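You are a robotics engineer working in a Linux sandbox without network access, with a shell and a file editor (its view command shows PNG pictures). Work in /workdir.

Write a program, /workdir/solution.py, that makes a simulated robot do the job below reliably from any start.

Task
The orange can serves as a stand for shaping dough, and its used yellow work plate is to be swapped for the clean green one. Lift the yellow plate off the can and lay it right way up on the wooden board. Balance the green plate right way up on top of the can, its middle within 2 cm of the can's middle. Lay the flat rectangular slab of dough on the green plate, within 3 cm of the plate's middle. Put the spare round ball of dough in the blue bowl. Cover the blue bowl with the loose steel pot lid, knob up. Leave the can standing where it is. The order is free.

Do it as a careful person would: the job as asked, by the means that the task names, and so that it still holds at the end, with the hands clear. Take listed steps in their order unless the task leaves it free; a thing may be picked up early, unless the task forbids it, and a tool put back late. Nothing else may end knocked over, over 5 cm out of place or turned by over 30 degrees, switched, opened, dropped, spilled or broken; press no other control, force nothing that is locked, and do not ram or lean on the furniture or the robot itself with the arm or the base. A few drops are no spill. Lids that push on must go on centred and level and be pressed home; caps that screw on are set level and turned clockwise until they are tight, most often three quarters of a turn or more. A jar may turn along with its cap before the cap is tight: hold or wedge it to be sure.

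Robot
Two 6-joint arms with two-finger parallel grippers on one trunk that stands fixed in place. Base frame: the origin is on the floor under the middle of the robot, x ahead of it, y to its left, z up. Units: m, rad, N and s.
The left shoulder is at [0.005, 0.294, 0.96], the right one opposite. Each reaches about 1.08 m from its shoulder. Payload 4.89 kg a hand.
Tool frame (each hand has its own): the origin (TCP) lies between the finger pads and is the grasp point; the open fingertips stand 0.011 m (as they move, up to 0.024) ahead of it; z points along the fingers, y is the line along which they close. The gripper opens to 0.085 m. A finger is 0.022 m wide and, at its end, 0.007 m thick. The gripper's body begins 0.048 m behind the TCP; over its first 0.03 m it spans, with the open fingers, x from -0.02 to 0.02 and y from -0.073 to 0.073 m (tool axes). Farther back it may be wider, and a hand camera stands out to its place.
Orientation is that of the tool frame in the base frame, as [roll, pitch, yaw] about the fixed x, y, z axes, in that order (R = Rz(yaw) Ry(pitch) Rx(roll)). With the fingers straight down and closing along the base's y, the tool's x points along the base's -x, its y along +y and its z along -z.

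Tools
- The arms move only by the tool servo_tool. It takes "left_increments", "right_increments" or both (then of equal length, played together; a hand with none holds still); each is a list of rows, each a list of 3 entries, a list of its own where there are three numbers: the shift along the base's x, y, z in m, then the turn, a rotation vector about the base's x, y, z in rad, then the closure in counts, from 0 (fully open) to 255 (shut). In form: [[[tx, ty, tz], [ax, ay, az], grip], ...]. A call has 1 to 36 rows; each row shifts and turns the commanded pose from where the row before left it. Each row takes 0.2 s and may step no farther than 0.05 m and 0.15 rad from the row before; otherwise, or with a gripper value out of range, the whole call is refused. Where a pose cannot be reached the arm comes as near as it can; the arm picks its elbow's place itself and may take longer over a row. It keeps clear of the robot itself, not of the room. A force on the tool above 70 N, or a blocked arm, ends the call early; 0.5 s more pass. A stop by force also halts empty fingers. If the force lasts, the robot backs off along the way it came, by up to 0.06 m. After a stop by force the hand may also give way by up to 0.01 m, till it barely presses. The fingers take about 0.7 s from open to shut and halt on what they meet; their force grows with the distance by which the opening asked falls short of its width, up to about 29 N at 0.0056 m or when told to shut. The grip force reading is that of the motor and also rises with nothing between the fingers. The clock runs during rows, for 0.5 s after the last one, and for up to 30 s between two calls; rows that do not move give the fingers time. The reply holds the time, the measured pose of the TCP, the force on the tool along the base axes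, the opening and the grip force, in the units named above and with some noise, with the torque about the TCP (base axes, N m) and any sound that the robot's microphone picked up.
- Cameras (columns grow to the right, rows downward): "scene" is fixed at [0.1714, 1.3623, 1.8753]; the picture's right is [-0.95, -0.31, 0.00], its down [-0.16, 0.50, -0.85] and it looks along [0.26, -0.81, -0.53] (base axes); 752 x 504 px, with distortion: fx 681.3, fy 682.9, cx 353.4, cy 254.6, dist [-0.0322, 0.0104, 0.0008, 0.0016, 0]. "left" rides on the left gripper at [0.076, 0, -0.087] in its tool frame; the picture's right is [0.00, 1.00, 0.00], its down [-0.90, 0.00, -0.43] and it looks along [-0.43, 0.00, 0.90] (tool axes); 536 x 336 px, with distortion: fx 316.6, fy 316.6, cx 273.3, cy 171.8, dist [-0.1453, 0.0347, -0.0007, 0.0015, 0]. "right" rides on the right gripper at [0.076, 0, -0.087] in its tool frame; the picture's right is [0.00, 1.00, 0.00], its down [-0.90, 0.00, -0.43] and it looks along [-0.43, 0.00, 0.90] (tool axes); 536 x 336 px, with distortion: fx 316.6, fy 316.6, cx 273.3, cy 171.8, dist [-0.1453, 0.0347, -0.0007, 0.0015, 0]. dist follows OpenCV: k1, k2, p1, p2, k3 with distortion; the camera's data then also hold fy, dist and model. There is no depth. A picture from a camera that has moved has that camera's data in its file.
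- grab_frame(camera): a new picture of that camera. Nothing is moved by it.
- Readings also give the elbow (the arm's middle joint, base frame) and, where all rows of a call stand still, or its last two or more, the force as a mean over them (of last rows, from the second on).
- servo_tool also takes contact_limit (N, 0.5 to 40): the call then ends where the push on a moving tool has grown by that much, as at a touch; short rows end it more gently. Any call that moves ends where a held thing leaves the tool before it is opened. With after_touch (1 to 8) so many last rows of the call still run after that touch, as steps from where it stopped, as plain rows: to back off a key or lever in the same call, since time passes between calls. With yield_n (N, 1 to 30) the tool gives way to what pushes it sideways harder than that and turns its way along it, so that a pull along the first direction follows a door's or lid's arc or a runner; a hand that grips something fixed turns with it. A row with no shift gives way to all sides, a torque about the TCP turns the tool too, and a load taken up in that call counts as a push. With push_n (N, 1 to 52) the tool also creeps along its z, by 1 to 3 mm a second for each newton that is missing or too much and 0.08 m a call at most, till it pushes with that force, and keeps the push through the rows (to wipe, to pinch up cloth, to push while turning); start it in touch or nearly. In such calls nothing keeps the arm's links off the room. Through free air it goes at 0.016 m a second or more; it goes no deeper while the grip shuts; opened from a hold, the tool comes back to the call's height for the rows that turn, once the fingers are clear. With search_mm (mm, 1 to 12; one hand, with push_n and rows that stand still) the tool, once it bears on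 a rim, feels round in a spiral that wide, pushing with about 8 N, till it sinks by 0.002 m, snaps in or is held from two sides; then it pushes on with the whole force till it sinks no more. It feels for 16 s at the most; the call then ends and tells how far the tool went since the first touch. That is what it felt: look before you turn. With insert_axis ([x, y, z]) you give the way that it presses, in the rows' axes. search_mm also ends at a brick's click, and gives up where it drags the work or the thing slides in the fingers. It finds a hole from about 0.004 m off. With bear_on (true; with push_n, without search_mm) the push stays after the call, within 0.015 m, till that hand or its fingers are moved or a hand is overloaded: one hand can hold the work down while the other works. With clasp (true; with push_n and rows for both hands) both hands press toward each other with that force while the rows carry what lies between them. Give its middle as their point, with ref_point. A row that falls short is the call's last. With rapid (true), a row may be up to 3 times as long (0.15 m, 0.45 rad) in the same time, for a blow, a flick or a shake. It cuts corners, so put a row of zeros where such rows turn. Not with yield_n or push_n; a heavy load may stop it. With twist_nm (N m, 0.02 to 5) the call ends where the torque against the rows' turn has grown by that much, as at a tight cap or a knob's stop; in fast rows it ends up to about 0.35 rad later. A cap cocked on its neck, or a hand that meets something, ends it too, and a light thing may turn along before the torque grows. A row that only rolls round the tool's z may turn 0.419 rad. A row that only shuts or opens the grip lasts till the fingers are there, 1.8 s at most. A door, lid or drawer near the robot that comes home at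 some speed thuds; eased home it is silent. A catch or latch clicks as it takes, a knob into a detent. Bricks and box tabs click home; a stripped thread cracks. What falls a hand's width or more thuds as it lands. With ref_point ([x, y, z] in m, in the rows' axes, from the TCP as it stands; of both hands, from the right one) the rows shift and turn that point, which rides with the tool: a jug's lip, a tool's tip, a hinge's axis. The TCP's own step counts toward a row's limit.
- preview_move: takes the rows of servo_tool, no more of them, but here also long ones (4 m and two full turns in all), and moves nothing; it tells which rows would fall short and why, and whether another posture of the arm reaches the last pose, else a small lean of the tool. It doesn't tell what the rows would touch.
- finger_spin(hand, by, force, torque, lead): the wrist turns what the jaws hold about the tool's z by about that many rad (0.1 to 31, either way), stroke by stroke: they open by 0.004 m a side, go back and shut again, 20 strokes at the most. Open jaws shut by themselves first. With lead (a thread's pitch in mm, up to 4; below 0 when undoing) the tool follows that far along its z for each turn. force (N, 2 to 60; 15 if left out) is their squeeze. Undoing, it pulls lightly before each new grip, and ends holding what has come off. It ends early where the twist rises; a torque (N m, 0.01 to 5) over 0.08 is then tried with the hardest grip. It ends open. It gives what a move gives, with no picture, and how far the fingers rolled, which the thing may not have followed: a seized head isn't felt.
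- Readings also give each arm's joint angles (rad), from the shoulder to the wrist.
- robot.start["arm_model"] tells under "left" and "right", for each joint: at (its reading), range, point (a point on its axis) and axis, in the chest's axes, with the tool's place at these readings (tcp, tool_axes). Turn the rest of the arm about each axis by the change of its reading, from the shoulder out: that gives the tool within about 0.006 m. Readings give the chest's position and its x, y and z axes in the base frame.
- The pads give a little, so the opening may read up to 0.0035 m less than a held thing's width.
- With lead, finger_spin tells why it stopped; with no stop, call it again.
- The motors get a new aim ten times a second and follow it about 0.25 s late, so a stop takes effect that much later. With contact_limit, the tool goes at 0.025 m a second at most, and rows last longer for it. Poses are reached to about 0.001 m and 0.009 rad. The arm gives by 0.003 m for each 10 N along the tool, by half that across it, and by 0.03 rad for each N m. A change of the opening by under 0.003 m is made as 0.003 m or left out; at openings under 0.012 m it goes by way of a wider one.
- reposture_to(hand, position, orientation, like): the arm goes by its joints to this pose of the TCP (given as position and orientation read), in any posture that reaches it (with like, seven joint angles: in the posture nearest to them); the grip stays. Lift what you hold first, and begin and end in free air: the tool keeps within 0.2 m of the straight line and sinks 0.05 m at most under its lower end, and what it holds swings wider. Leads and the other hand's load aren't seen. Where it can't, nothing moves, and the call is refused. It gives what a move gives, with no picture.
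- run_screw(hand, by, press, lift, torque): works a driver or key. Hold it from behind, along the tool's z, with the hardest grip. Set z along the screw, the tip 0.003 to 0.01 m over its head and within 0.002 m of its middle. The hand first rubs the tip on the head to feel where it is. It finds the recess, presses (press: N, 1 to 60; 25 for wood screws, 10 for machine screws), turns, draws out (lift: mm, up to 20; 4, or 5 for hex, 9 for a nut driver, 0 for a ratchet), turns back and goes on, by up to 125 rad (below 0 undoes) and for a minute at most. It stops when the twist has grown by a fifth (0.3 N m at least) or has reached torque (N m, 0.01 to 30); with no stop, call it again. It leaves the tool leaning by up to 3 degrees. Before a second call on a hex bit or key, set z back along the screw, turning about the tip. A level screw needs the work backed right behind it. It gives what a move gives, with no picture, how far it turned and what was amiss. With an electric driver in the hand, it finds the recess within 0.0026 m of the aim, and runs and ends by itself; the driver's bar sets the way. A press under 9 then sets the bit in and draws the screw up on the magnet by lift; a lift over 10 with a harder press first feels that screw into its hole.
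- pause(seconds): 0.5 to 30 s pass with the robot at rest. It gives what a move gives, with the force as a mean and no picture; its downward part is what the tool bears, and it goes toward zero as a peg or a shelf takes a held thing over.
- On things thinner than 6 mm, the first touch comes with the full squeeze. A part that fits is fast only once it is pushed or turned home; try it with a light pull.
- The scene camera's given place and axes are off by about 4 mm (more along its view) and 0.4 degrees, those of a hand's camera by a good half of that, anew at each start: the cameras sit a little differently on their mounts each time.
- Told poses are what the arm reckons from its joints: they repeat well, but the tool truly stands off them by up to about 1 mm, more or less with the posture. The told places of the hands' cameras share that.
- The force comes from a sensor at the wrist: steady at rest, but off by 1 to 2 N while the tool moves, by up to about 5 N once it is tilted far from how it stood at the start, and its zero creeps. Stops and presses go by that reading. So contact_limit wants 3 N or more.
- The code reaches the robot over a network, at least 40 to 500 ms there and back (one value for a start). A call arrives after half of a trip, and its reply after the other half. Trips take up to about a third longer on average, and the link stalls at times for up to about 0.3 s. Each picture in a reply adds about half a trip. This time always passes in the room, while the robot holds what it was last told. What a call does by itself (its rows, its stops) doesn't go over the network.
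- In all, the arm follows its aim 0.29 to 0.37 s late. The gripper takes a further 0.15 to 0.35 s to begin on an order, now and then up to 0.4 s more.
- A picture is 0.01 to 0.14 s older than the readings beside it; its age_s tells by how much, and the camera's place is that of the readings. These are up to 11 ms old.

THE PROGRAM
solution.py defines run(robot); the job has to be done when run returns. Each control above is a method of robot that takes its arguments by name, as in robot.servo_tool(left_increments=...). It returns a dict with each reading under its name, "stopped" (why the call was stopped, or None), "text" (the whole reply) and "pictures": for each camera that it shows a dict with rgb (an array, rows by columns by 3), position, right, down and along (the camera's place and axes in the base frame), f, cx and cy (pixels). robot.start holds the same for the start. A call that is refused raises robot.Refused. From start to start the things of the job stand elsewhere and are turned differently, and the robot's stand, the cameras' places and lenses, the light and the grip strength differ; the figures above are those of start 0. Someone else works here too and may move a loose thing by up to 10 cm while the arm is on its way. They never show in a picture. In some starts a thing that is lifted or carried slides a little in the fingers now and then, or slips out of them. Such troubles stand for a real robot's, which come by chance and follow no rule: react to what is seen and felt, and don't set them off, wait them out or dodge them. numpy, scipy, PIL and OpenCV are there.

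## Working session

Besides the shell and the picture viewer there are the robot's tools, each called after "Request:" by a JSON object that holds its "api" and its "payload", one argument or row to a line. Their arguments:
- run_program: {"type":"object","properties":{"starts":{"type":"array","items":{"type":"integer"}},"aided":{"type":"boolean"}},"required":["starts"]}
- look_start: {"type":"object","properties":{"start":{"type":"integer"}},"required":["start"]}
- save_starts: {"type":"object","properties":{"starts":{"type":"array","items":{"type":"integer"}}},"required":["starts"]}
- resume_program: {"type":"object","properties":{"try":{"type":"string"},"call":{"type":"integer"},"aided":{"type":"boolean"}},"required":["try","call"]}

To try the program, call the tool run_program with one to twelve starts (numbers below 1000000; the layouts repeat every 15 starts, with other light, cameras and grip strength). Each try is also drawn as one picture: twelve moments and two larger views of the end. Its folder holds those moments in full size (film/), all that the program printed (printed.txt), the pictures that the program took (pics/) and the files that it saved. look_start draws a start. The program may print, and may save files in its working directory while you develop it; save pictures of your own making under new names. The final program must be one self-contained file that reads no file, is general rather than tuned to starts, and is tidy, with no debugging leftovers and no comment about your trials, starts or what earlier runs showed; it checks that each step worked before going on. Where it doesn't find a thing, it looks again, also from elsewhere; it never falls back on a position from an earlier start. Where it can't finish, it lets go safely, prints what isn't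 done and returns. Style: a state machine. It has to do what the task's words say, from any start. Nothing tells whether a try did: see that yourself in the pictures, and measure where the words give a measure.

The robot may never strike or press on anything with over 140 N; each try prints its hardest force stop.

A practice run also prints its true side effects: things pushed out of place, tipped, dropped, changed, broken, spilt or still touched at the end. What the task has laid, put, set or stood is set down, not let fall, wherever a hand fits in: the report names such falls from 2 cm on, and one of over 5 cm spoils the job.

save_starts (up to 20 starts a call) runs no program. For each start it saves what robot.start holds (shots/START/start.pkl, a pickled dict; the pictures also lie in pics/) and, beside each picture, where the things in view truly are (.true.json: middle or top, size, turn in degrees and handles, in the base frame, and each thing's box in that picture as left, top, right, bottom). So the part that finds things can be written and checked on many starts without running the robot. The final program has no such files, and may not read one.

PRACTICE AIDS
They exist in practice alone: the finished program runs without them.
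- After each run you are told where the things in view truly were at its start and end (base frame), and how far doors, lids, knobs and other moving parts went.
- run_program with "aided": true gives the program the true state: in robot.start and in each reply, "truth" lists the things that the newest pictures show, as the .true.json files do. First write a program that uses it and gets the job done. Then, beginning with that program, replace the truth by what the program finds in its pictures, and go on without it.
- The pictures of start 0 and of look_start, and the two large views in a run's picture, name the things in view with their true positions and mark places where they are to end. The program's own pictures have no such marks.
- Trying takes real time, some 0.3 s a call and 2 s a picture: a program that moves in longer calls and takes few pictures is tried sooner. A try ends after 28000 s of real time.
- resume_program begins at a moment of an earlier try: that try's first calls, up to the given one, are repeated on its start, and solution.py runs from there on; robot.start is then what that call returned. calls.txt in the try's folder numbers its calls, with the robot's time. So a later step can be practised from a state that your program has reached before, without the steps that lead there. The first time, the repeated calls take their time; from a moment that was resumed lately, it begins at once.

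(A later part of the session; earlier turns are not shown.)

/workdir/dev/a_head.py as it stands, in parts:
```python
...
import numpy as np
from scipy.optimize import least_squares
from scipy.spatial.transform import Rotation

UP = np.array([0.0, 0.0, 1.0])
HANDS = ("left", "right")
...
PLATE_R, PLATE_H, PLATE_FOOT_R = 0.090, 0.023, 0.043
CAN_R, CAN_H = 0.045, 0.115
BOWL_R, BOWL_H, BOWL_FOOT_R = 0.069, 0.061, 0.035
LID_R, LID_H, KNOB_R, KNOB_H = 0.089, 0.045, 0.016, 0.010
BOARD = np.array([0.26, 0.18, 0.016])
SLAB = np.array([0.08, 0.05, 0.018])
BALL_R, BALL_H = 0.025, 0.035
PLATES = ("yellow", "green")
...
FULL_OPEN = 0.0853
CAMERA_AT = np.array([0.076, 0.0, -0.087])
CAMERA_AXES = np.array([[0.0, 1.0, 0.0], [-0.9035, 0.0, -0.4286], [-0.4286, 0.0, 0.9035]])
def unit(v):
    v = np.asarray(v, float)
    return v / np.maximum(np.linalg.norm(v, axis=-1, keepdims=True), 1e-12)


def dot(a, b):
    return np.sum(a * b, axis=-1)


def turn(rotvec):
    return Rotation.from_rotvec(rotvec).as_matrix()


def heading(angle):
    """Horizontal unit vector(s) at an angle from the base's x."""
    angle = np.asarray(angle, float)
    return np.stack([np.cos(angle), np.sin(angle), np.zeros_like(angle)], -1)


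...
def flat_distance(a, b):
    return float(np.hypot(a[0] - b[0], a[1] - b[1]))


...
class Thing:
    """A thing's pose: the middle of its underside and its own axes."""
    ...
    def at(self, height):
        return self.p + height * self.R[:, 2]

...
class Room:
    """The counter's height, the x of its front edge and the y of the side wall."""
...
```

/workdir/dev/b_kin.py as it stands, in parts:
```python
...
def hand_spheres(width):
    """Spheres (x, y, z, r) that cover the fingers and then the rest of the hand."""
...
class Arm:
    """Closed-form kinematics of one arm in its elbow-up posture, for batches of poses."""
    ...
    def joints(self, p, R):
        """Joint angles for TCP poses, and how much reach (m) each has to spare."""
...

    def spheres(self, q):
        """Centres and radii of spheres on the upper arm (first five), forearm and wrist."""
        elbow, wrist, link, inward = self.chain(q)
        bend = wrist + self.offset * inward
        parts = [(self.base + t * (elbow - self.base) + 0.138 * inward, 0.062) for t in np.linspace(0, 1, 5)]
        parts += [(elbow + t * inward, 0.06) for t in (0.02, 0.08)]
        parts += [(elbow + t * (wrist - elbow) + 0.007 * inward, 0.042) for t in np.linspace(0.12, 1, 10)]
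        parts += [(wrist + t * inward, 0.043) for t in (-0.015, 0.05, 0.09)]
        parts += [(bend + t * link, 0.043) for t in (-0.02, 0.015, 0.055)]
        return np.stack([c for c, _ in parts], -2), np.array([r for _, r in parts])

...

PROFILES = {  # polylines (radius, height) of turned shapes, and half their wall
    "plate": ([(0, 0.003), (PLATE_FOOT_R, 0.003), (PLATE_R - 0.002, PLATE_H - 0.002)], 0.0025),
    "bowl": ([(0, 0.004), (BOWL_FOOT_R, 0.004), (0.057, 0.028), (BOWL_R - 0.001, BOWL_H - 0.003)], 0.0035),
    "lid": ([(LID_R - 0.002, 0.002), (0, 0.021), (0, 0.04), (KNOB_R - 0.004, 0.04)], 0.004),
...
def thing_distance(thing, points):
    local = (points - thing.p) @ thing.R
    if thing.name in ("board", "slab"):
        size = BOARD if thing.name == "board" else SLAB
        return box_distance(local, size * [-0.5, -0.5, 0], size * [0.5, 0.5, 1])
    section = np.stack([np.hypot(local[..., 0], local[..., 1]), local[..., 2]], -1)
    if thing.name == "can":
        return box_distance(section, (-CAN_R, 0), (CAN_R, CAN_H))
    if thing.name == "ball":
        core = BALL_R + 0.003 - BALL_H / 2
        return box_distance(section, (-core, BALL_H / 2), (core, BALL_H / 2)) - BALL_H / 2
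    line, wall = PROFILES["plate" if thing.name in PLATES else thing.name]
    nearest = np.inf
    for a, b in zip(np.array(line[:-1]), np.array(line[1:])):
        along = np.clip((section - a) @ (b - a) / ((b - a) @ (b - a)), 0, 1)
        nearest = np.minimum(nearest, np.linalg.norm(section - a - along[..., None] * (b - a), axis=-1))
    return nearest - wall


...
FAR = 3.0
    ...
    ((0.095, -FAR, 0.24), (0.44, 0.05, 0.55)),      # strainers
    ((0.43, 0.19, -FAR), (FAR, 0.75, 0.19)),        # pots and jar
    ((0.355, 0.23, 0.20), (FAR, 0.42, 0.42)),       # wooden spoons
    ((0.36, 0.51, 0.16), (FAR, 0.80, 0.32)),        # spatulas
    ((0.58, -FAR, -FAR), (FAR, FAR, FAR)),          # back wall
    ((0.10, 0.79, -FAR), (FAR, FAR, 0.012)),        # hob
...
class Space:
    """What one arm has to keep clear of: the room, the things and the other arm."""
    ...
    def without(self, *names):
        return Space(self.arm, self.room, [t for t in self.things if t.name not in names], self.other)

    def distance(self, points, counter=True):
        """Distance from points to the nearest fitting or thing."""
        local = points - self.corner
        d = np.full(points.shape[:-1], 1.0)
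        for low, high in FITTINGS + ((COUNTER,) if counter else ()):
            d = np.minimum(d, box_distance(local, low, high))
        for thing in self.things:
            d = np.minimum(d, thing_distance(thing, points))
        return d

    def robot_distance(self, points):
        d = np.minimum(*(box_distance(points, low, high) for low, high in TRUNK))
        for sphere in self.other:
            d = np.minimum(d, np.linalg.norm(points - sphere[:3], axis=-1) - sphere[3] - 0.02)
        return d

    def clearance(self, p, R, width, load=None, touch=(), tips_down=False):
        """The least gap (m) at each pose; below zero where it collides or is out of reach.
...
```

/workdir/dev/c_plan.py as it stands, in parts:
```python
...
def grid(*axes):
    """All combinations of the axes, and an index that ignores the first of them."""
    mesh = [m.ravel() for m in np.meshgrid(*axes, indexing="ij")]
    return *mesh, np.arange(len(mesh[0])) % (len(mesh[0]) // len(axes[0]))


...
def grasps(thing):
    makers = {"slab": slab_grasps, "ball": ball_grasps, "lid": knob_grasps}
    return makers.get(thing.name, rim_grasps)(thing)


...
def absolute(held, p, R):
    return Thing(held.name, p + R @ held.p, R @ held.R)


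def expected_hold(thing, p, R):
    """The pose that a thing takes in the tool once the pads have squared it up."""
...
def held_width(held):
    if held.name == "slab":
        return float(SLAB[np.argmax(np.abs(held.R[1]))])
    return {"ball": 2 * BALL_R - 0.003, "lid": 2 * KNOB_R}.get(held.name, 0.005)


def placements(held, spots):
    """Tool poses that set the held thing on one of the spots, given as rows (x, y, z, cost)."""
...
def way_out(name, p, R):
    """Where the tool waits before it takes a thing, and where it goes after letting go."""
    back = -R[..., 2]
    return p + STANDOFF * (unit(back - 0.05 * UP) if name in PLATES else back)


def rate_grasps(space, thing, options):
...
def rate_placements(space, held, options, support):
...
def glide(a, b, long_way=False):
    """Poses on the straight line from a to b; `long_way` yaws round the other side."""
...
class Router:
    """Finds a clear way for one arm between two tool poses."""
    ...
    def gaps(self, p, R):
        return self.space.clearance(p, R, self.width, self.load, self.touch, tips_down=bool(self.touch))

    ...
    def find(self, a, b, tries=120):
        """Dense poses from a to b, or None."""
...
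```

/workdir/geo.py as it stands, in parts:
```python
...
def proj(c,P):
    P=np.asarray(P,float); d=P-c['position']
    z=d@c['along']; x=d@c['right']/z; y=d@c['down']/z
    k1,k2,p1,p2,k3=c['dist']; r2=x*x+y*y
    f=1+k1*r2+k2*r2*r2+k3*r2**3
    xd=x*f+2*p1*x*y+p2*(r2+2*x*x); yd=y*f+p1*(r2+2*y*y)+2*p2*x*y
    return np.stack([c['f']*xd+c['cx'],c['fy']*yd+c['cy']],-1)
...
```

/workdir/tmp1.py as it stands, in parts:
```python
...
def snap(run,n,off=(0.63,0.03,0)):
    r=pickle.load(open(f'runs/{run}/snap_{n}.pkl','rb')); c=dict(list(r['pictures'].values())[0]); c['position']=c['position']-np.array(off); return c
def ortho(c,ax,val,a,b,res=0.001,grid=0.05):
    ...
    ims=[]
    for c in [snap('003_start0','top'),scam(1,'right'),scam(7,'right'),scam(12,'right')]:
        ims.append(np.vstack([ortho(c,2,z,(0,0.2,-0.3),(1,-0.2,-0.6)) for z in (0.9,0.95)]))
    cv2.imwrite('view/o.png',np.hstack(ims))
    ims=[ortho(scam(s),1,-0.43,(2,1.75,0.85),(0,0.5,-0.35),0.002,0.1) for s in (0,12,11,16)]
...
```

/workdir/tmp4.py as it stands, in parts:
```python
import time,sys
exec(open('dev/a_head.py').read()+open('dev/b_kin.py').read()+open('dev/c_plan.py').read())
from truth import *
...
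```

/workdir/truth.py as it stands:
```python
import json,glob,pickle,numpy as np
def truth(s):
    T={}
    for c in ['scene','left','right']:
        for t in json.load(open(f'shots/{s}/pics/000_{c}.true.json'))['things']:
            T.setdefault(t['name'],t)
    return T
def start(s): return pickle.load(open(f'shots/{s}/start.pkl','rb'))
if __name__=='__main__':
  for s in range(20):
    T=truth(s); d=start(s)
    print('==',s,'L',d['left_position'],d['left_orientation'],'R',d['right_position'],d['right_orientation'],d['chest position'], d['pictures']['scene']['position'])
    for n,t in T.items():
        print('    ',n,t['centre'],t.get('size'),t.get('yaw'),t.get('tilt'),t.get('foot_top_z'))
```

```bash
cd /workdir; cat > tmp5.py <<'E'
from tmp1 import *
def section(c,centre,h0,h1,half=0.1,res=0.0004):
    v=np.array(centre)-c['position']; v[2]=0; v/=np.linalg.norm(v); a=np.array([v[1],-v[0],0])
    Z,X=np.meshgrid(np.arange(h1,h0,-res),np.arange(-half,half,res),indexing='ij')
    P=np.array(centre)+X[...,None]*a+Z[...,None]*np.array([0,0,1.])
    uv=proj(c,P).astype('f4'); im=cv2.remap((255*(c['rgb'][...,::-1]/255.)**0.7).astype('u1'),uv[...,0],uv[...,1],2)
    for z in np.arange(-0.02,h1,0.02):
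        r=int(round((h1-z)/res)); cv2.line(im,(0,r),(im.shape[1],r),(0,255,255),1); cv2.putText(im,'%.2f'%z,(0,r),0,0.4,(0,0,255),1)
    for y in np.arange(-0.08,half,0.02):
        r=int(round((y+half)/res)); cv2.line(im,(r,0),(r,im.shape[0]),(0,255,255),1); cv2.putText(im,'%.2f'%y,(r,15),0,0.4,(0,0,255),1)
    print('elev',np.degrees(np.arctan2(c['position'][2]-centre[2]-0.03,np.linalg.norm((np.array(centre)-c['position'])[:2]))))
    return im
A=[section(snap('003_start0',2),(-0.03,-0.23,0.9),-0.03,0.09),section(snap('003_start0',3),(-0.03,-0.23,0.9),-0.03,0.09),
section(snap('002_start0',3),(0,0,1.015),-0.03,0.09),section(snap('002_start0',4),(0,0,1.015),-0.03,0.09),section(snap('002_start0',14),(0.165,0.06,0.9),-0.03,0.09),section(snap('002_start0',8),(0.165,0.06,0.9),-0.03,0.09)]
cv2.imwrite('view/o.png',np.vstack([np.hstack(A[:3]),np.hstack(A[3:]),np.hstack([ortho(snap('003_start0',30),2,0.945,(0,0.24,0.09),(1,0.16,-0.04),0.0004,0.01),ortho(snap('003_start0',18),2,0.961,(0,0.045,-0.105),(1,-0.13,-0.33),0.0004,0.02),ortho(snap('003_start0',9),2,0.92,(0,0.25,0.10),(1,-0.01,-0.21),0.0004,0.01)])[:,:1500]]))
E
python3 tmp5.py
```

```text
elev 22.729742084801202
elev 42.19036238185553
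elev -4.829233838406562
elev 0.33292274334382316
elev 6.42951526956009
elev 29.17499196232037
```

View /workdir/view/o.png

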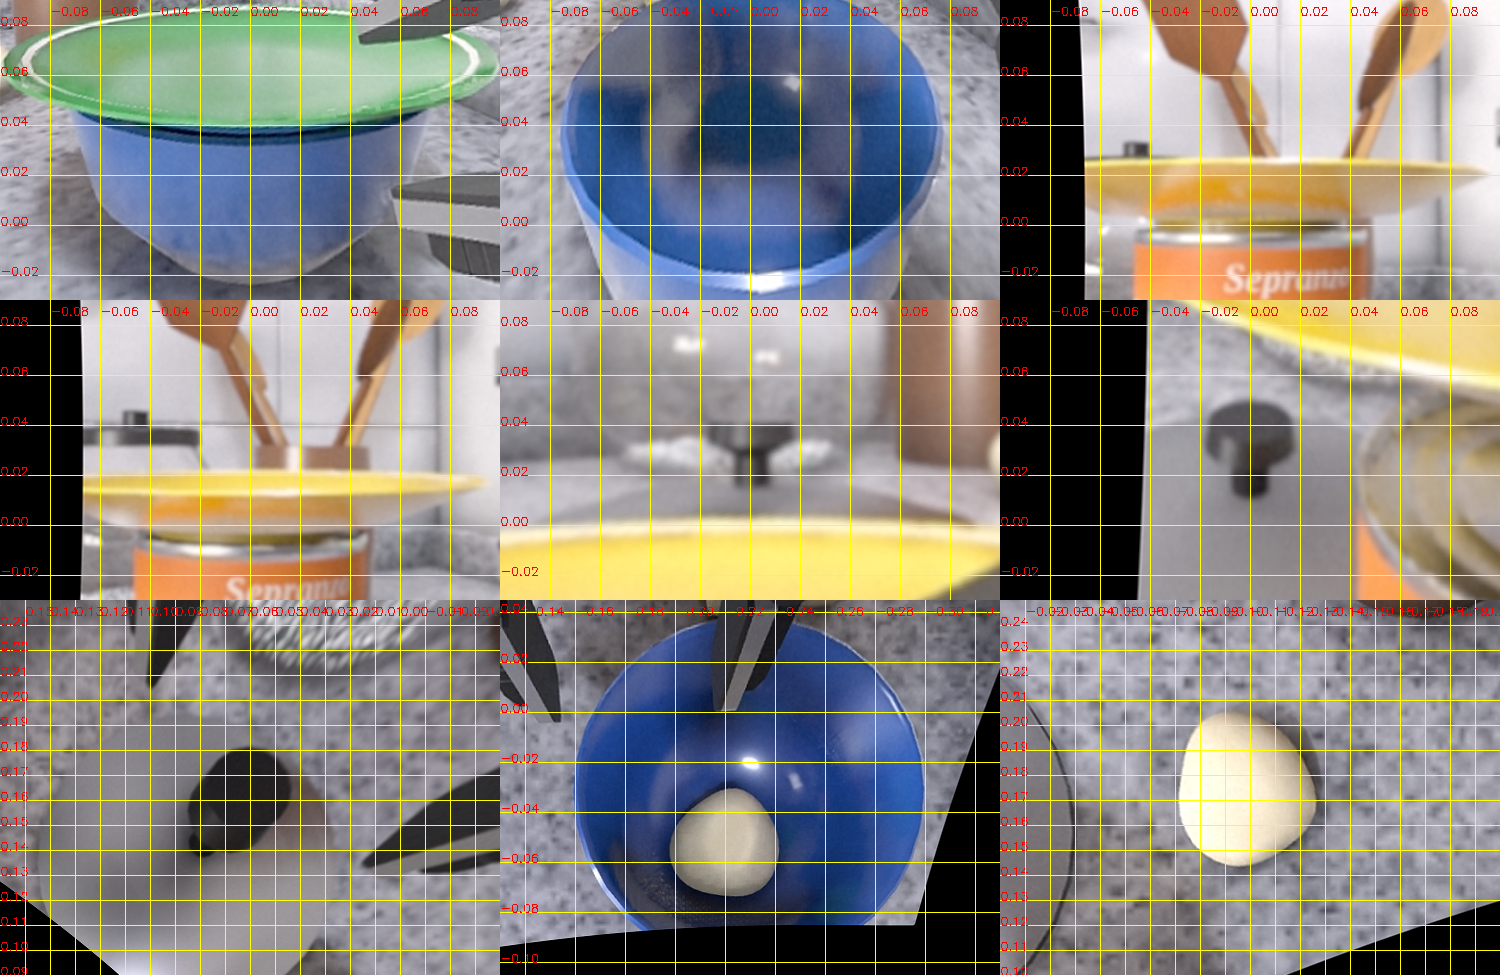

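```bash
cd /workdir; python3 - <<'E'
import re
p='dev/a_head.py'; s=open(p).read()
s=s.replace("0.089, 0.045, 0.016, 0.010","0.089, 0.045, 0.017, 0.011")
open(p,'w').write(s)
p='dev/b_kin.py'; s=open(p).read()
s=s.replace('''    "bowl": ([(0, 0.004), (BOWL_FOOT_R, 0.004), (0.057, 0.028), (BOWL_R - 0.001, BOWL_H - 0.003)], 0.0035),''',
'''    "bowl": ([(0, 0.003), (BOWL_FOOT_R, 0.003), (0.05, 0.014), (0.059, 0.031), (BOWL_R - 0.002, BOWL_H - 0.003)], 0.003),''')
s=s.replace('''    ((0.43, 0.19, -FAR), (FAR, 0.75, 0.19)),        # pots and jar
    ((0.355, 0.23, 0.20), (FAR, 0.42, 0.42)),       # wooden spoons
    ((0.36, 0.51, 0.16), (FAR, 0.80, 0.32)),        # spatulas
''','''    ((0.45, 0.18, 0.13), (FAR, 0.80, 0.42)),        # utensils at the back
''')
s=s.replace('''TRUNK = ''','''CLUTTER = (  # capsules (one end, other end, radius)
    ((0.512, 0.413, 0), (0.512, 0.413, 0.12), 0.084),       # jar
    ((0.495, 0.251, 0), (0.495, 0.251, 0.15), 0.056),       # pot of wooden spoons
    ((0.478, 0.665, 0), (0.478, 0.665, 0.13), 0.062),       # caddy
    ((0.48, 0.255, 0.13), (0.385, 0.272, 0.27), 0.04),      # utensils that lean forward
    ((0.49, 0.28, 0.15), (0.462, 0.378, 0.295), 0.056),
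    ((0.45, 0.64, 0.14), (0.402, 0.575, 0.243), 0.056),
    ((0.45, 0.69, 0.14), (0.382, 0.696, 0.222), 0.05),
)
TRUNK = ''')
s=s.replace('''        for thing in self.things:
            d = np.minimum(d, thing_distance''','''        for a, b, radius in CLUTTER:
            d = np.minimum(d, segment_distance(local, a, b) - radius)
        for thing in self.things:
            d = np.minimum(d, thing_distance''')
s=s.replace('''    nearest = np.inf
    for a, b in zip(np.array(line[:-1]), np.array(line[1:])):
        along = np.clip((section - a) @ (b - a) / ((b - a) @ (b - a)), 0, 1)
        nearest = np.minimum(nearest, np.linalg.norm(section - a - along[..., None] * (b - a), axis=-1))
    return nearest - wall
''','''    return np.minimum.reduce([segment_distance(section, a, b) for a, b in zip(line, line[1:])]) - wall
''')
s=s.replace('''PROFILES = {''','''def segment_distance(points, a, b):
    offset, span = points - np.asarray(a), np.subtract(b, a)
    along = np.clip(offset @ span / (span @ span), 0, 1)
    return np.linalg.norm(offset - along[..., None] * span, axis=-1)


PROFILES = {''')
s=s.replace('''    def spheres(self, q):''','''    def hull(self, p, R, width):
        """Spheres (x, y, z, r) that cover the whole arm and hand at one pose."""
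        centres, radii = self.spheres(self.joints(p, R)[0])
        hand = hand_spheres(width)[1]
        return np.vstack([np.column_stack([centres, radii]), np.column_stack([p + hand[:, :3] @ R.T, hand[:, 3]])])

    def spheres(self, q):''')
s=s.replace('''        for sphere in self.other:
            d = np.minimum(d, np.linalg.norm(points - sphere[:3], axis=-1) - sphere[3] - 0.02)
        return d
''','''        centres, radii = self.other[:, :3], self.other[:, 3]
        squared = dot(points, points)[..., None] - 2 * points @ centres.T + dot(centres, centres)
        return np.minimum(d, (np.sqrt(np.maximum(squared, 0)) - radii).min(-1) - 0.02)
''')
open(p,'w').write(s)
E
cat > dev/e_rig.py <<'E'

# ---------------------------------------------------------------- the robot

class Setback(Exception):
    """A step did not go as planned."""


class Rig:
    """The robot's controls in terms of poses, with its latest readings."""

    def __init__(self, robot):
        self.robot = robot
        self.reading = dict(robot.start)
        chest = np.array(self.reading["chest position"])
        self.arms = {hand: Arm(hand, self.reading["arm_model"][hand], chest) for hand in HANDS}
        self.asked = {hand: self.width(hand) for hand in HANDS}

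    def pose(self, hand):
        return (np.array(self.reading[f"{hand}_position"]),
                Rotation.from_euler("xyz", self.reading[f"{hand}_orientation"]).as_matrix())

    def width(self, hand):
        return self.reading[f"{hand}_grip_width"]

    def squeeze(self, hand):
        return self.reading[f"{hand}_finger_force"]

    def hull(self, hand):
        return self.arms[hand].hull(*self.pose(hand), self.width(hand))

    def play(self, hand, points, frames, **guards):
        """Moves through poses, one row each. Returns why it stopped early, or None."""
        closure = int(np.clip(round(255 * (1 - self.asked[hand] / FULL_OPEN)), 0, 255))
        p, R = self.pose(hand)
        shifts = np.diff(np.vstack([p, points]), axis=0)
        frames = np.concatenate([R[None], frames])
        turns = Rotation.from_matrix(frames[1:] @ frames[:-1].transpose(0, 2, 1)).as_rotvec()
        rows = [[shift.tolist(), spin.tolist(), closure] for shift, spin in zip(shifts, turns)]
        for first in range(0, len(rows), 36):
            reply = self.robot.servo_tool(**{f"{hand}_increments": rows[first:first + 36]}, **guards)
            self.reading.update(reply)
            if reply["stopped"]:
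                return reply["stopped"]
        return None

    def follow(self, hand, path, pace, **guards):
        """Follows dense poses at `pace` metres a row (one value or one for each pose)."""
        p, R = path
        spin = Rotation.from_matrix(R[1:] @ R[:-1].transpose(0, 2, 1)).magnitude()
        length = np.maximum(np.linalg.norm(np.diff(p, axis=0), axis=1), 0.3 * spin) + 1e-9
        gone = np.cumsum(length)
        pace = np.broadcast_to(pace, len(p))[1:]
        pace = np.minimum(pace, 0.008 + 0.5 * np.minimum(gone - length, gone[-1] - gone))
        clock = np.concatenate([[0], np.cumsum(length / pace)])
        ticks = np.linspace(0, clock[-1], int(np.ceil(clock[-1])) + 1)[1:]
        points = np.column_stack([np.interp(ticks, clock, p[:, k]) for k in range(3)])
        return self.play(hand, points, Slerp(clock, Rotation.from_matrix(R))(ticks).as_matrix(), **guards)

    def straight(self, hand, p, R, pace, **guards):
        return self.follow(hand, glide(self.pose(hand), (p, R)), pace, **guards)

    def open_to(self, hand, width, shift=0 * UP):
        """Sets the opening, shifting the tool meanwhile, and waits for the fingers."""
        self.asked[hand] = width
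        p, R = self.pose(hand)
        return self.play(hand, np.tile(p + shift, (4, 1)), np.tile(R, (4, 1, 1)))

E
cat > dev/f_task.py <<'E'

# ---------------------------------------------------------------- the job

STEPS = {  # thing: (what it ends on, the step in words)
    "yellow": ("board", "lay the yellow plate on the board"),
    "green": ("can", "balance the green plate on the can"),
    "slab": ("green", "lay the slab of dough on the green plate"),
    "ball": ("bowl", "put the ball of dough in the bowl"),
    "lid": ("bowl", "cover the bowl with the lid"),
}
SEAT = {"board": BOARD[2], "can": CAN_H, "green": 0.006, "bowl": BOWL_H - 0.004}
BOWL_FLOOR = 0.005
REST_CAMERA = {"left": np.array([0.27, 0.42, 1.30]), "right": np.array([0.24, -0.25, 1.30])}
MOST_TRIES = 7


def aimed(camera_at, target, spin=0.0):
    """Tool pose(s) whose camera has the target a little above the picture's middle."""
    sight = unit(target - camera_at)
    right = unit(np.cross(UP, sight))
    spin = np.asarray(spin, float)[..., None]
    right = np.cos(spin) * right + np.sin(spin) * np.cross(sight, right)
    along = unit(sight + 0.16 * np.cross(sight, right))
    R = np.stack([right, np.cross(along, right), along], -1) @ CAMERA_AXES
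    return camera_at - R @ CAMERA_AT, R


def spots_for(name, support):
    """Places (x, y, z, cost) for the middle of a thing's underside on its support."""
    if name == "yellow":
        return [(*(support.at(SEAT["board"]) + k * support.R[:, 0]), 0.2 * abs(k)) for k in (0, -0.03, 0.03)]
    if name == "ball":
        shifts = [0 * UP] + [0.012 * heading(a) for a in (0.4, -0.6, -1.6)]
        return [(*(support.at(BOWL_FLOOR + above) + shift), 0.6 * above) for above in (0, 0.007) for shift in shifts]
    return [(*support.at(SEAT[support.name]), 0.0)]


@dataclass
class Plan:
    name: str
    hand: str
    grasp: Poses
    score: float

    @property
    def waiting(self):
        return way_out(self.name, self.grasp.p, self.grasp.R), self.grasp.R


class Job:
    """The state machine. Each state is a method that returns the next state."""

    def __init__(self, robot):
        self.rig = Rig(robot)
        self.eyes = Eyes(self.rig)
        self.things = self.eyes.things
        self.tries = dict.fromkeys(STEPS, 0)
        self.plan = self.held = self.place = None

    def run(self):
        state = self.survey
        while state:
            log('STATE', state.__name__, self.plan and (self.plan.name, self.plan.hand), self.rig.reading['time'])  # DEV
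            try:
                state = state()
            except Setback as setback:
                print(f"{state.__name__}: {setback}")
                state = self.recover

    # ---- what is known

    def rests_on(self, name, support, within):
        a, b = self.things.get(name), self.things.get(support)
        return bool(a and b and flat_distance(a.p, b.p) < within and -0.02 < a.p[2] - b.at(SEAT[support])[2] < 0.02)

    def is_done(self, name):
        thing, support = self.things.get(name), self.things.get(STEPS[name][0])
        if not thing or not support:
            return False
        if name == "ball":
            return flat_distance(thing.p, support.p) < 0.045 and thing.p[2] < support.p[2] + 0.025
        if name == "yellow":
            on_board = np.abs((thing.p - support.p) @ support.R)[:2] < BOARD[:2] / 2 - 0.06
            return bool(on_board.all()) and self.rests_on(name, "board", 0.1) and thing.tilt < 0.1
        within = {"green": 0.013, "slab": 0.021, "lid": 0.014}[name]
        return self.rests_on(name, support.name, within) and thing.tilt < 0.15

    def is_ready(self, name):
        if name not in self.things or STEPS[name][0] not in self.things:
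            return False
        if name == "green":
            return not self.rests_on("yellow", "can", 0.1)
        if name == "slab":
            return self.things["green"].tilt < 0.1
        if name == "ball":
            return not any(self.rests_on(cover, "bowl", 0.12) for cover in ("green", "lid"))
        return name == "yellow" or self.is_done("ball")

    def rest_pose(self, hand):
        room = self.eyes.room
        return aimed(REST_CAMERA[hand], np.array([room.front + 0.2, room.wall + 0.36, room.top + 0.02]))

    def space(self, hand, things=None, other_at_rest=False):
        other = HANDS[hand == "left"]
        hull = self.rig.arms[other].hull(*self.rest_pose(other), FULL_OPEN) if other_at_rest else self.rig.hull(other)
        return Space(self.rig.arms[hand], self.eyes.room, (things or self.things).values(), hull)

    # ---- planning

    def best_placement(self, space, held, things):
        support = things[STEPS[held.name][0]]
        options = placements(held, spots_for(held.name, support))
        return options, rate_placements(space, held, options, support.name)

    def plans(self, name, hands, things):
        """Ways to take a thing from which it can also be set down, the best first."""
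        found = []
        for hand in hands:
            space = self.space(hand, things, other_at_rest=True)
            options = grasps(things[name])
            scores = rate_grasps(space, things[name], options)
            placed, best = {}, -np.inf
            for i in np.argsort(-scores)[:150]:
                if scores[i] == -np.inf or scores[i] < best - 0.004:
                    break
                style = 0 if name == "ball" else options.style[i]
                if style not in placed and len(placed) < 12:
                    held = expected_hold(things[name], options.p[i], options.R[i])
                    placed[style] = self.best_placement(space, held, things)[1].max()
                score = min(scores[i], placed.get(style, -np.inf)) + 0.2 * scores[i]
                if score > -np.inf:
                    found.append(Plan(name, hand, options[i], score))
                    best = max(best, min(score, scores[i]))
        return sorted(found, key=lambda plan: -plan.score)

    def slab_comes_first(self):
        """Whether the green plate, once on the can, would be in the way of taking the slab."""
        later = dict(self.things, green=Thing("green", self.things["can"].at(CAN_H), np.eye(3)))
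        afterwards = max((plan.score for plan in self.plans("slab", HANDS, later)), default=-np.inf)
        if afterwards > 0.005:
            return False
        return any(plan.score > afterwards + 0.003 for plan in self.plans("slab", HANDS, self.things))

    # ---- moving

    def router(self, hand, width=None, touch=()):
        space = self.space(hand)
        if self.held and hand == self.plan.hand:
            riders = ("slab",) if self.rests_on("slab", self.held.name, 0.09) and self.held.name == "green" else ()
            return Router(space.without(self.held.name, *riders), self.rig.width(hand), self.held, touch)
        return Router(space, max(self.rig.width(hand), width or 0), None, touch)

    def travel(self, hand, pose, width=None, touch=()):
        """Goes to a pose by a clear way. Returns False, without moving, where there is none."""
        router = self.router(hand, width, touch)
        path = router.find(self.rig.pose(hand), pose)
        if path is None:
            return False
        if width is not None:
            self.rig.asked[hand] = width
        pace = np.clip(0.9 * minimum_filter1d(router.gaps(*path), 9), 0.008, 0.024 if router.load is not None else 0.034)
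        stopped = self.rig.follow(hand, path, pace)
        log('  travel', hand, np.round(pose[0], 3), 'err', np.round(self.rig.pose(hand)[0] - pose[0], 4), 'mingap %.4f' % router.gaps(*path).min(), len(path[0]), stopped)  # DEV
        if stopped:
            raise Setback(stopped)
        if np.linalg.norm(self.rig.pose(hand)[0] - pose[0]) > 0.008:
            raise Setback(f"the {hand} hand fell short of its goal")
        return True

    def rest(self, hand):
        pose = self.rest_pose(hand)
        return np.linalg.norm(self.rig.pose(hand)[0] - pose[0]) < 0.01 or self.travel(hand, pose)

    def view(self, hand, target, distance=0.26):
        """Brings a hand's camera to where it has a free view of a point."""
        around, rise, spin, far, _ = grid(np.radians(np.arange(0, 360, 20)), np.radians([40, 55, 70, 85]),
                                          np.radians(np.arange(0, 360, 45)), [distance, 1.3 * distance])
        offset = far[:, None] * (np.cos(rise)[:, None] * heading(around) + np.sin(rise)[:, None] * UP)
        p, R = aimed(target + offset, target, spin)
        space = self.space(hand)
        gap = space.clearance(p, R, FULL_OPEN)
        sight = target + 0.03 * UP + np.linspace(0.15, 0.8, 14)[:, None, None] * offset
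        free = np.minimum(space.distance(sight, counter=False).min(0), 0.04)
        now = space.arm.joints(*self.rig.pose(hand))[0]
        effort = np.abs(space.arm.joints(p, R)[0] - now) @ [1, 1, 1, 0.6, 0.6, 0.3]
        score = np.where(gap > 0.02, 25 * free + 0.6 * rise - 0.2 * effort - 2 * far, -np.inf)
        return any(self.travel(hand, (p[i], R[i])) for i in np.argsort(-score)[:4] if score[i] > -np.inf)

    # ---- states

    def survey(self):
        for hand in HANDS:
            self.rest(hand)
        self.eyes.look("left", "right", "scene")
        return self.choose

    def choose(self):
        waiting = [name for name in STEPS if not self.is_done(name) and self.tries[name] < MOST_TRIES]
        ready = [name for name in waiting if self.is_ready(name)]
        if ready[:2] == ["green", "slab"] and self.slab_comes_first():
            ready = ready[1::-1] + ready[2:]
        for name in ready:
            plans = self.plans(name, HANDS, self.things)
            if plans:
                self.plan = plans[0]
                self.tries[name] += 1
                return self.reach
        return self.finish

    def reach(self):
        name, hand = self.plan.name, self.plan.hand
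        other = HANDS[hand == "left"]
        self.rest(other)
        self.view(hand, self.things[name].at(0.02))
        self.eyes.look(hand)
        for _ in range(4):
            plans = self.plans(name, [hand], self.things)
            self.plan = next((plan for plan in plans[:6] if self.travel(hand, plan.waiting, plan.grasp.width)), None)
            if self.plan is None:
                raise Setback(f"no way to take the {name}")
            g = self.plan.grasp; log('  plan', name, hand, 'score %.4f w %.3f' % (self.plan.score, g.width), 'p', g.p.round(4), 'z', g.R[:, 2].round(2), 'y', g.R[:, 1].round(2))  # DEV
            before = self.things[name]
            self.eyes.look(hand)
            if flat_distance(before.p, self.things[name].p) < 0.003:
                return self.grasp
        raise Setback(f"the {name} keeps moving")

    def grasp(self):
        name, hand, grasp = self.plan.name, self.plan.hand, self.plan.grasp
        stopped = self.rig.straight(hand, grasp.p, grasp.R, 0.005, contact_limit=5)
        log('  at grasp err', np.round(self.rig.pose(hand)[0] - grasp.p, 4), stopped)  # DEV
        if np.linalg.norm(self.rig.pose(hand)[0] - grasp.p) > 0.004:
            raise Setback(f"the fingers met something on the way to the {name}")
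        self.eyes.look(hand)  # DEV
        held = expected_hold(self.things[name], grasp.p, grasp.R)
        stopped = self.rig.open_to(hand, 0.0)
        log('  closed w', self.rig.width(hand), 'ff', self.rig.squeeze(hand), 'F', self.rig.reading[hand + '_wrist_force'], stopped)  # DEV
        if abs(self.rig.width(hand) - held_width(held)) > (0.003 if name in PLATES else 0.012):
            raise Setback(f"the fingers did not close on the {name}")
        self.held = held
        return self.lift

    def lift(self):
        hand = self.plan.hand
        p, R = self.rig.pose(hand)
        stopped = self.rig.straight(hand, p + 0.02 * UP, R, 0.006)
        if stopped:
            raise Setback(stopped)
        self.eyes.look(hand, held=(hand, self.held))
        return self.carry

    def carry(self):
        name, hand = self.plan.name, self.plan.hand
        support = STEPS[name][0]
        for _ in range(4):
            options, scores = self.best_placement(self.router(hand).space, self.held, self.things)
            effort = np.abs(self.rig.arms[hand].joints(options.p, options.R)[0]
                            - self.rig.arms[hand].joints(*self.rig.pose(hand))[0]).sum(-1)
            order = [i for i in np.argsort(0.0004 * effort - scores)[:8] if scores[i] > -np.inf]
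            self.place = next((options[i] for i in order
                               if self.travel(hand, (options.p[i] + 0.025 * UP, options.R[i]))), None)
            if self.place is None:
                raise Setback(f"no way to set the {name} down")
            log('  place score %.4f' % scores[order[0]], 'p', self.place.p.round(4), 'z', self.place.R[:, 2].round(2))  # DEV
            before = self.things[support]
            self.eyes.look(*HANDS, held=(hand, self.held))
            if flat_distance(before.p, self.things[support].p) < 0.003:
                return self.set_down
        raise Setback(f"the {support} keeps moving")

    def set_down(self):
        name, hand, place = self.plan.name, self.plan.hand, self.place
        stopped = self.rig.straight(hand, place.p - 0.008 * UP, place.R, 0.004, contact_limit=3)
        p, R = self.rig.pose(hand)
        log('  down err', np.round(p - place.p, 4), 'F', self.rig.reading[hand + '_wrist_force'], 'w', self.rig.width(hand), stopped)  # DEV
        self.rig.open_to(hand, float(place.width), 0.003 * UP if name in PLATES else 0 * UP)
        self.things[name] = absolute(self.held, p, R)
        self.held = None
        stopped = self.rig.straight(hand, way_out(name, *self.rig.pose(hand)), R, 0.008)
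        if stopped:
            raise Setback(stopped)
        self.eyes.look(*HANDS)
        return self.choose

    def recover(self):
        if self.plan:
            hand = self.plan.hand
            self.eyes.look(hand, "scene")
            self.held = None
            self.rig.open_to(hand, min(self.rig.width(hand) + 0.015, FULL_OPEN))
            p, R = self.rig.pose(hand)
            self.rig.straight(hand, way_out(self.plan.name, p, R), R, 0.008)
        return self.survey

    def finish(self):
        for hand in HANDS:
            self.rest(hand)
        self.eyes.look("left", "right", "scene")
        for name, (_, words) in STEPS.items():
            if not self.is_done(name):
                print(f"Not done: {words}.")
        return None


def run(robot):
    Job(robot).run()
E
cat > dev/d_truth.py <<'E'

import pickle, time
def log(*a): print(*a)
NAMES={'fruit plate':'yellow','bread plate':'green','peach can':'can','soup bowl':'bowl','pot lid':'lid','wooden board':'board','dough slab':'slab','dough ball':'ball'}
HEIGHT={'yellow':PLATE_H,'green':PLATE_H,'can':CAN_H,'bowl':BOWL_H,'lid':LID_H,'board':BOARD[2],'slab':SLAB[2],'ball':BALL_H}
class Eyes:
    def __init__(self,rig):
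        self.rig=rig; self.things={}; self.n=0; self.raw={}
        self.take(rig.reading,None)
        c=self.things['can'].p; self.room=Room(0.9,c[0]-0.182,c[1]-0.428)
        for cam,pic in rig.reading['pictures'].items(): self.save(cam,pic,None)
    def save(self,cam,pic,held):
        self.n+=1
        pic=dict(pic); pic['rgb']=cv2.imencode('.png',np.ascontiguousarray(pic['rgb']))[1]
        pickle.dump(dict(cam=cam,pic=pic,truth=dict(self.raw),reading={k:v for k,v in self.rig.reading.items() if k not in('pictures','truth','text')},held=held and (held[0],held[1].name,held[1].p,held[1].R),room=(self.room.front,self.room.wall)),open('shot_%03d.pkl'%self.n,'wb'))
    def take(self,r,held):
        for t in r['truth']:
            n=NAMES.get(t['name'])
            if not n: continue
            self.raw[n]=dict(t,at=self.n+1)
            new=Thing(n,np.array(t['centre'])-HEIGHT[n]/2*UP,turn(np.radians(t['yaw'])*UP))
            if n in('can','bowl','board'): new.p[2]=t['foot_top_z'][0]
            if held and held[1].name==n:
                e=absolute(held[1],*self.rig.pose(held[0]))
                log('    held',n,'true-expected',(np.array(t['centre'])-e.at(HEIGHT[n]/2)).round(4),'tilt',t['tilt'],'exp %.0f'%np.degrees(e.tilt),'w',self.rig.width(held[0]),'ff',self.rig.squeeze(held[0]))
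                continue
            if n in self.things and np.linalg.norm(new.p-self.things[n].p)>0.0025:
                log('    MOVED',n,self.things[n].p.round(3),'->',new.p.round(3),'yaw',t['yaw'],'tilt',t['tilt'])
            self.things[n]=new
    def look(self,*cams,held=None):
        for cam in cams:
            r=self.rig.robot.grab_frame(camera=cam)
            self.take(r,held); self.save(cam,r['pictures'][cam],held)
E
sed -i 's/from scipy.spatial.transform import Rotation/from scipy.spatial.transform import Rotation, Slerp/; s/from scipy.optimize import least_squares/from scipy.ndimage import minimum_filter1d\nfrom scipy.optimize import least_squares/' dev/a_head.py
cat dev/a_head.py dev/b_kin.py dev/c_plan.py dev/d_truth.py dev/e_rig.py dev/f_task.py > solution.py
cat > fake.py <<'E'
# kinematic stand-in for the robot: checks the logic offline
import sys,time,os,numpy as np
from truth import *
from scipy.spatial.transform import Rotation
class Fake:
    class Refused(Exception): pass
    def __init__(s,n,G):
        s.G=G; s.start=start(n); s.T={k:dict(v) for k,v in truth(n).items() if k in G['NAMES']}; s.start['truth']=list(s.T.values())
        s.r={k:v for k,v in s.start.items() if k not in('pictures','truth')}; s.held=None; s.calls=0
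    def servo_tool(s,contact_limit=None,**k):
        (key,rows),=k.items(); h=key.split('_')[0]; G=s.G; s.calls+=1
        p=np.array(s.r[h+'_position']);R=Rotation.from_euler('xyz',s.r[h+'_orientation']).as_matrix()
        for d,w,g in rows:
            assert np.linalg.norm(d)<=0.05 and np.linalg.norm(w)<=0.15,(d,w)
            p=p+d; R=Rotation.from_rotvec(w).as_matrix()@R
        if contact_limit and s.held: p[2]+=0.008
        s.r['time']+=0.2*len(rows)+0.5
        s.r[h+'_position']=p.tolist(); s.r[h+'_orientation']=Rotation.from_matrix(R).as_euler('xyz').tolist()
        w=0.0853*(1-g/255); job=s.job
        if job.plan and job.plan.hand==h:
            nm=[k for k,v in G['NAMES'].items() if v==job.plan.name][0]
            if g>=254:
                if not s.held: s.held=G['expected_hold'](job.things[job.plan.name],p,R); s.rider=job.plan.name=='green' and job.is_done('slab')
                w=G['held_width'](s.held); e=G['absolute'](s.held,p,R); c=e.at(G['HEIGHT'][e.name]/2)
                if s.rider: s.T['dough slab']['centre']=(np.array(s.T['dough slab']['centre'])+c-s.T[nm]['centre']).tolist()
                s.T[nm]['centre']=c.tolist()
            else: s.held=None
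        s.r[h+'_grip_width']=w
        return dict(s.r,stopped=None)
    def grab_frame(s,camera): return dict(truth=list(s.T.values()),pictures={camera:None})
if __name__=='__main__':
    G={}; exec(compile(''.join(open('dev/'+f).read() for f in ['a_head.py','b_kin.py','c_plan.py','d_truth.py','e_rig.py','f_task.py']),'solution.py','exec'),G) if False else None
    import types; m=types.ModuleType('sol'); sys.modules['sol']=m; G=m.__dict__
    exec(compile(open('solution.py').read(),'solution.py','exec'),G)
    G['Eyes'].save=lambda *a:None
    for n in map(int,sys.argv[1:]):
        t=time.time(); print('=== start',n); f=Fake(n,G); f.job=G['Job'](f); f.job.run(); print('cpu',time.time()-t,'calls',f.calls,'time',f.r['time'])
E
python3 fake.py 3 2>&1 | cut -c1-170
```

```text
=== start 3
STATE survey None 0.0
  travel left [0.344 0.332 1.29 ] err [0. 0. 0.] mingap 0.0526 192 None
  travel right [ 0.346 -0.212  1.274] err [-0. -0.  0.] mingap 0.0728 67 None
STATE choose None 6.4
STATE reach ('yellow', 'left') 6.4
  travel left [0.635 0.002 1.189] err [-0.  0.  0.] mingap 0.0247 189 None
  travel left [0.565 0.06  1.055] err [0. 0. 0.] mingap 0.0356 70 None
  plan yellow left score 0.0110 w 0.026 p [0.6039 0.0333 1.038 ] z [ 0.76 -0.53 -0.38] y [ 0.31 -0.22  0.92]
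STATE grasp ('yellow', 'left') 16.6
  at grasp err [0. 0. 0.] None
  closed w 0.005 ff 0.1 F [0.0, 0.0, 0.0] None
STATE lift ('yellow', 'left') 20.6
    held yellow true-expected [ 0. -0.  0.] tilt 0 exp 0 w 0.005 ff 0.1
STATE carry ('yellow', 'left') 21.900000000000002
  travel left [0.614 0.121 0.971] err [0. 0. 0.] mingap 0.0161 89 None
  place score 0.0091 p [0.6141 0.1206 0.9462] z [ 0.45  0.78 -0.43]
    held yellow true-expected [0. 0. 0.] tilt 0 exp 3 w 0.005 ff 0.1
    held yellow true-expected [0. 0. 0.] tilt 0 exp 3 w 0.005 ff 0.1
STATE set_down ('yellow', 'left') 29.400000000000002
  down err [0. 0. 0.] F [0.0, 0.0, 0.0] w 0.005 None
STATE choose ('yellow', 'left') 34.9
STATE reach ('slab', 'left') 34.9
  travel left [ 0.638 -0.143  1.072] err [0. 0. 0.] mingap 0.0161 117 None
  travel left [ 0.694 -0.134  0.967] err [0. 0. 0.] mingap 0.0169 146 None
  plan slab left score -0.0037 w 0.085 p [ 0.6949 -0.128   0.9172] z [ 0.02  0.13 -0.99] y [-0.99  0.14  0.  ]
STATE grasp ('slab', 'left') 54.50000000000001
  at grasp err [0. 0. 0.] None
  closed w 0.08 ff 0.1 F [0.0, 0.0, 0.0] None
STATE lift ('slab', 'left') 58.50000000000001
    held slab true-expected [ 0. -0.  0.] tilt 0 exp 0 w 0.08 ff 0.1
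STATE carry ('slab', 'left') 59.800000000000004
Traceback (most recent call last):
  File "/workdir/fake.py", line 37, in <module>
    t=time.time(); print('=== start',n); f=Fake(n,G); f.job=G['Job'](f); f.job.run(); print('cpu',time.time()-t,'calls',f.calls,'time',f.r['time'])
                                                                         ~~~~~~~~~^^
  File "solution.py", line 765, in run
    state = state()
  File "solution.py", line 956, in carry
    options, scores = self.best_placement(self.router(hand).space, self.held, self.things)
                                          ~~~~~~~~~~~^^^^^^
  File "solution.py", line 849, in router
    riders = ("slab",) if self.rests_on("slab", self.held.name, 0.09) and self.held.name == "green" else ()
                          ~~~~~~~~~~~~~^^^^^^^^^^^^^^^^^^^^^^^^^^^^^^
  File "solution.py", line 774, in rests_on
    return bool(a and b and flat_distance(a.p, b.p) < within and -0.02 < a.p[2] - b.at(SEAT[support])[2] < 0.02)
                                                                                       ~~~~^^^^^^^^^
KeyError: 'slab'
```

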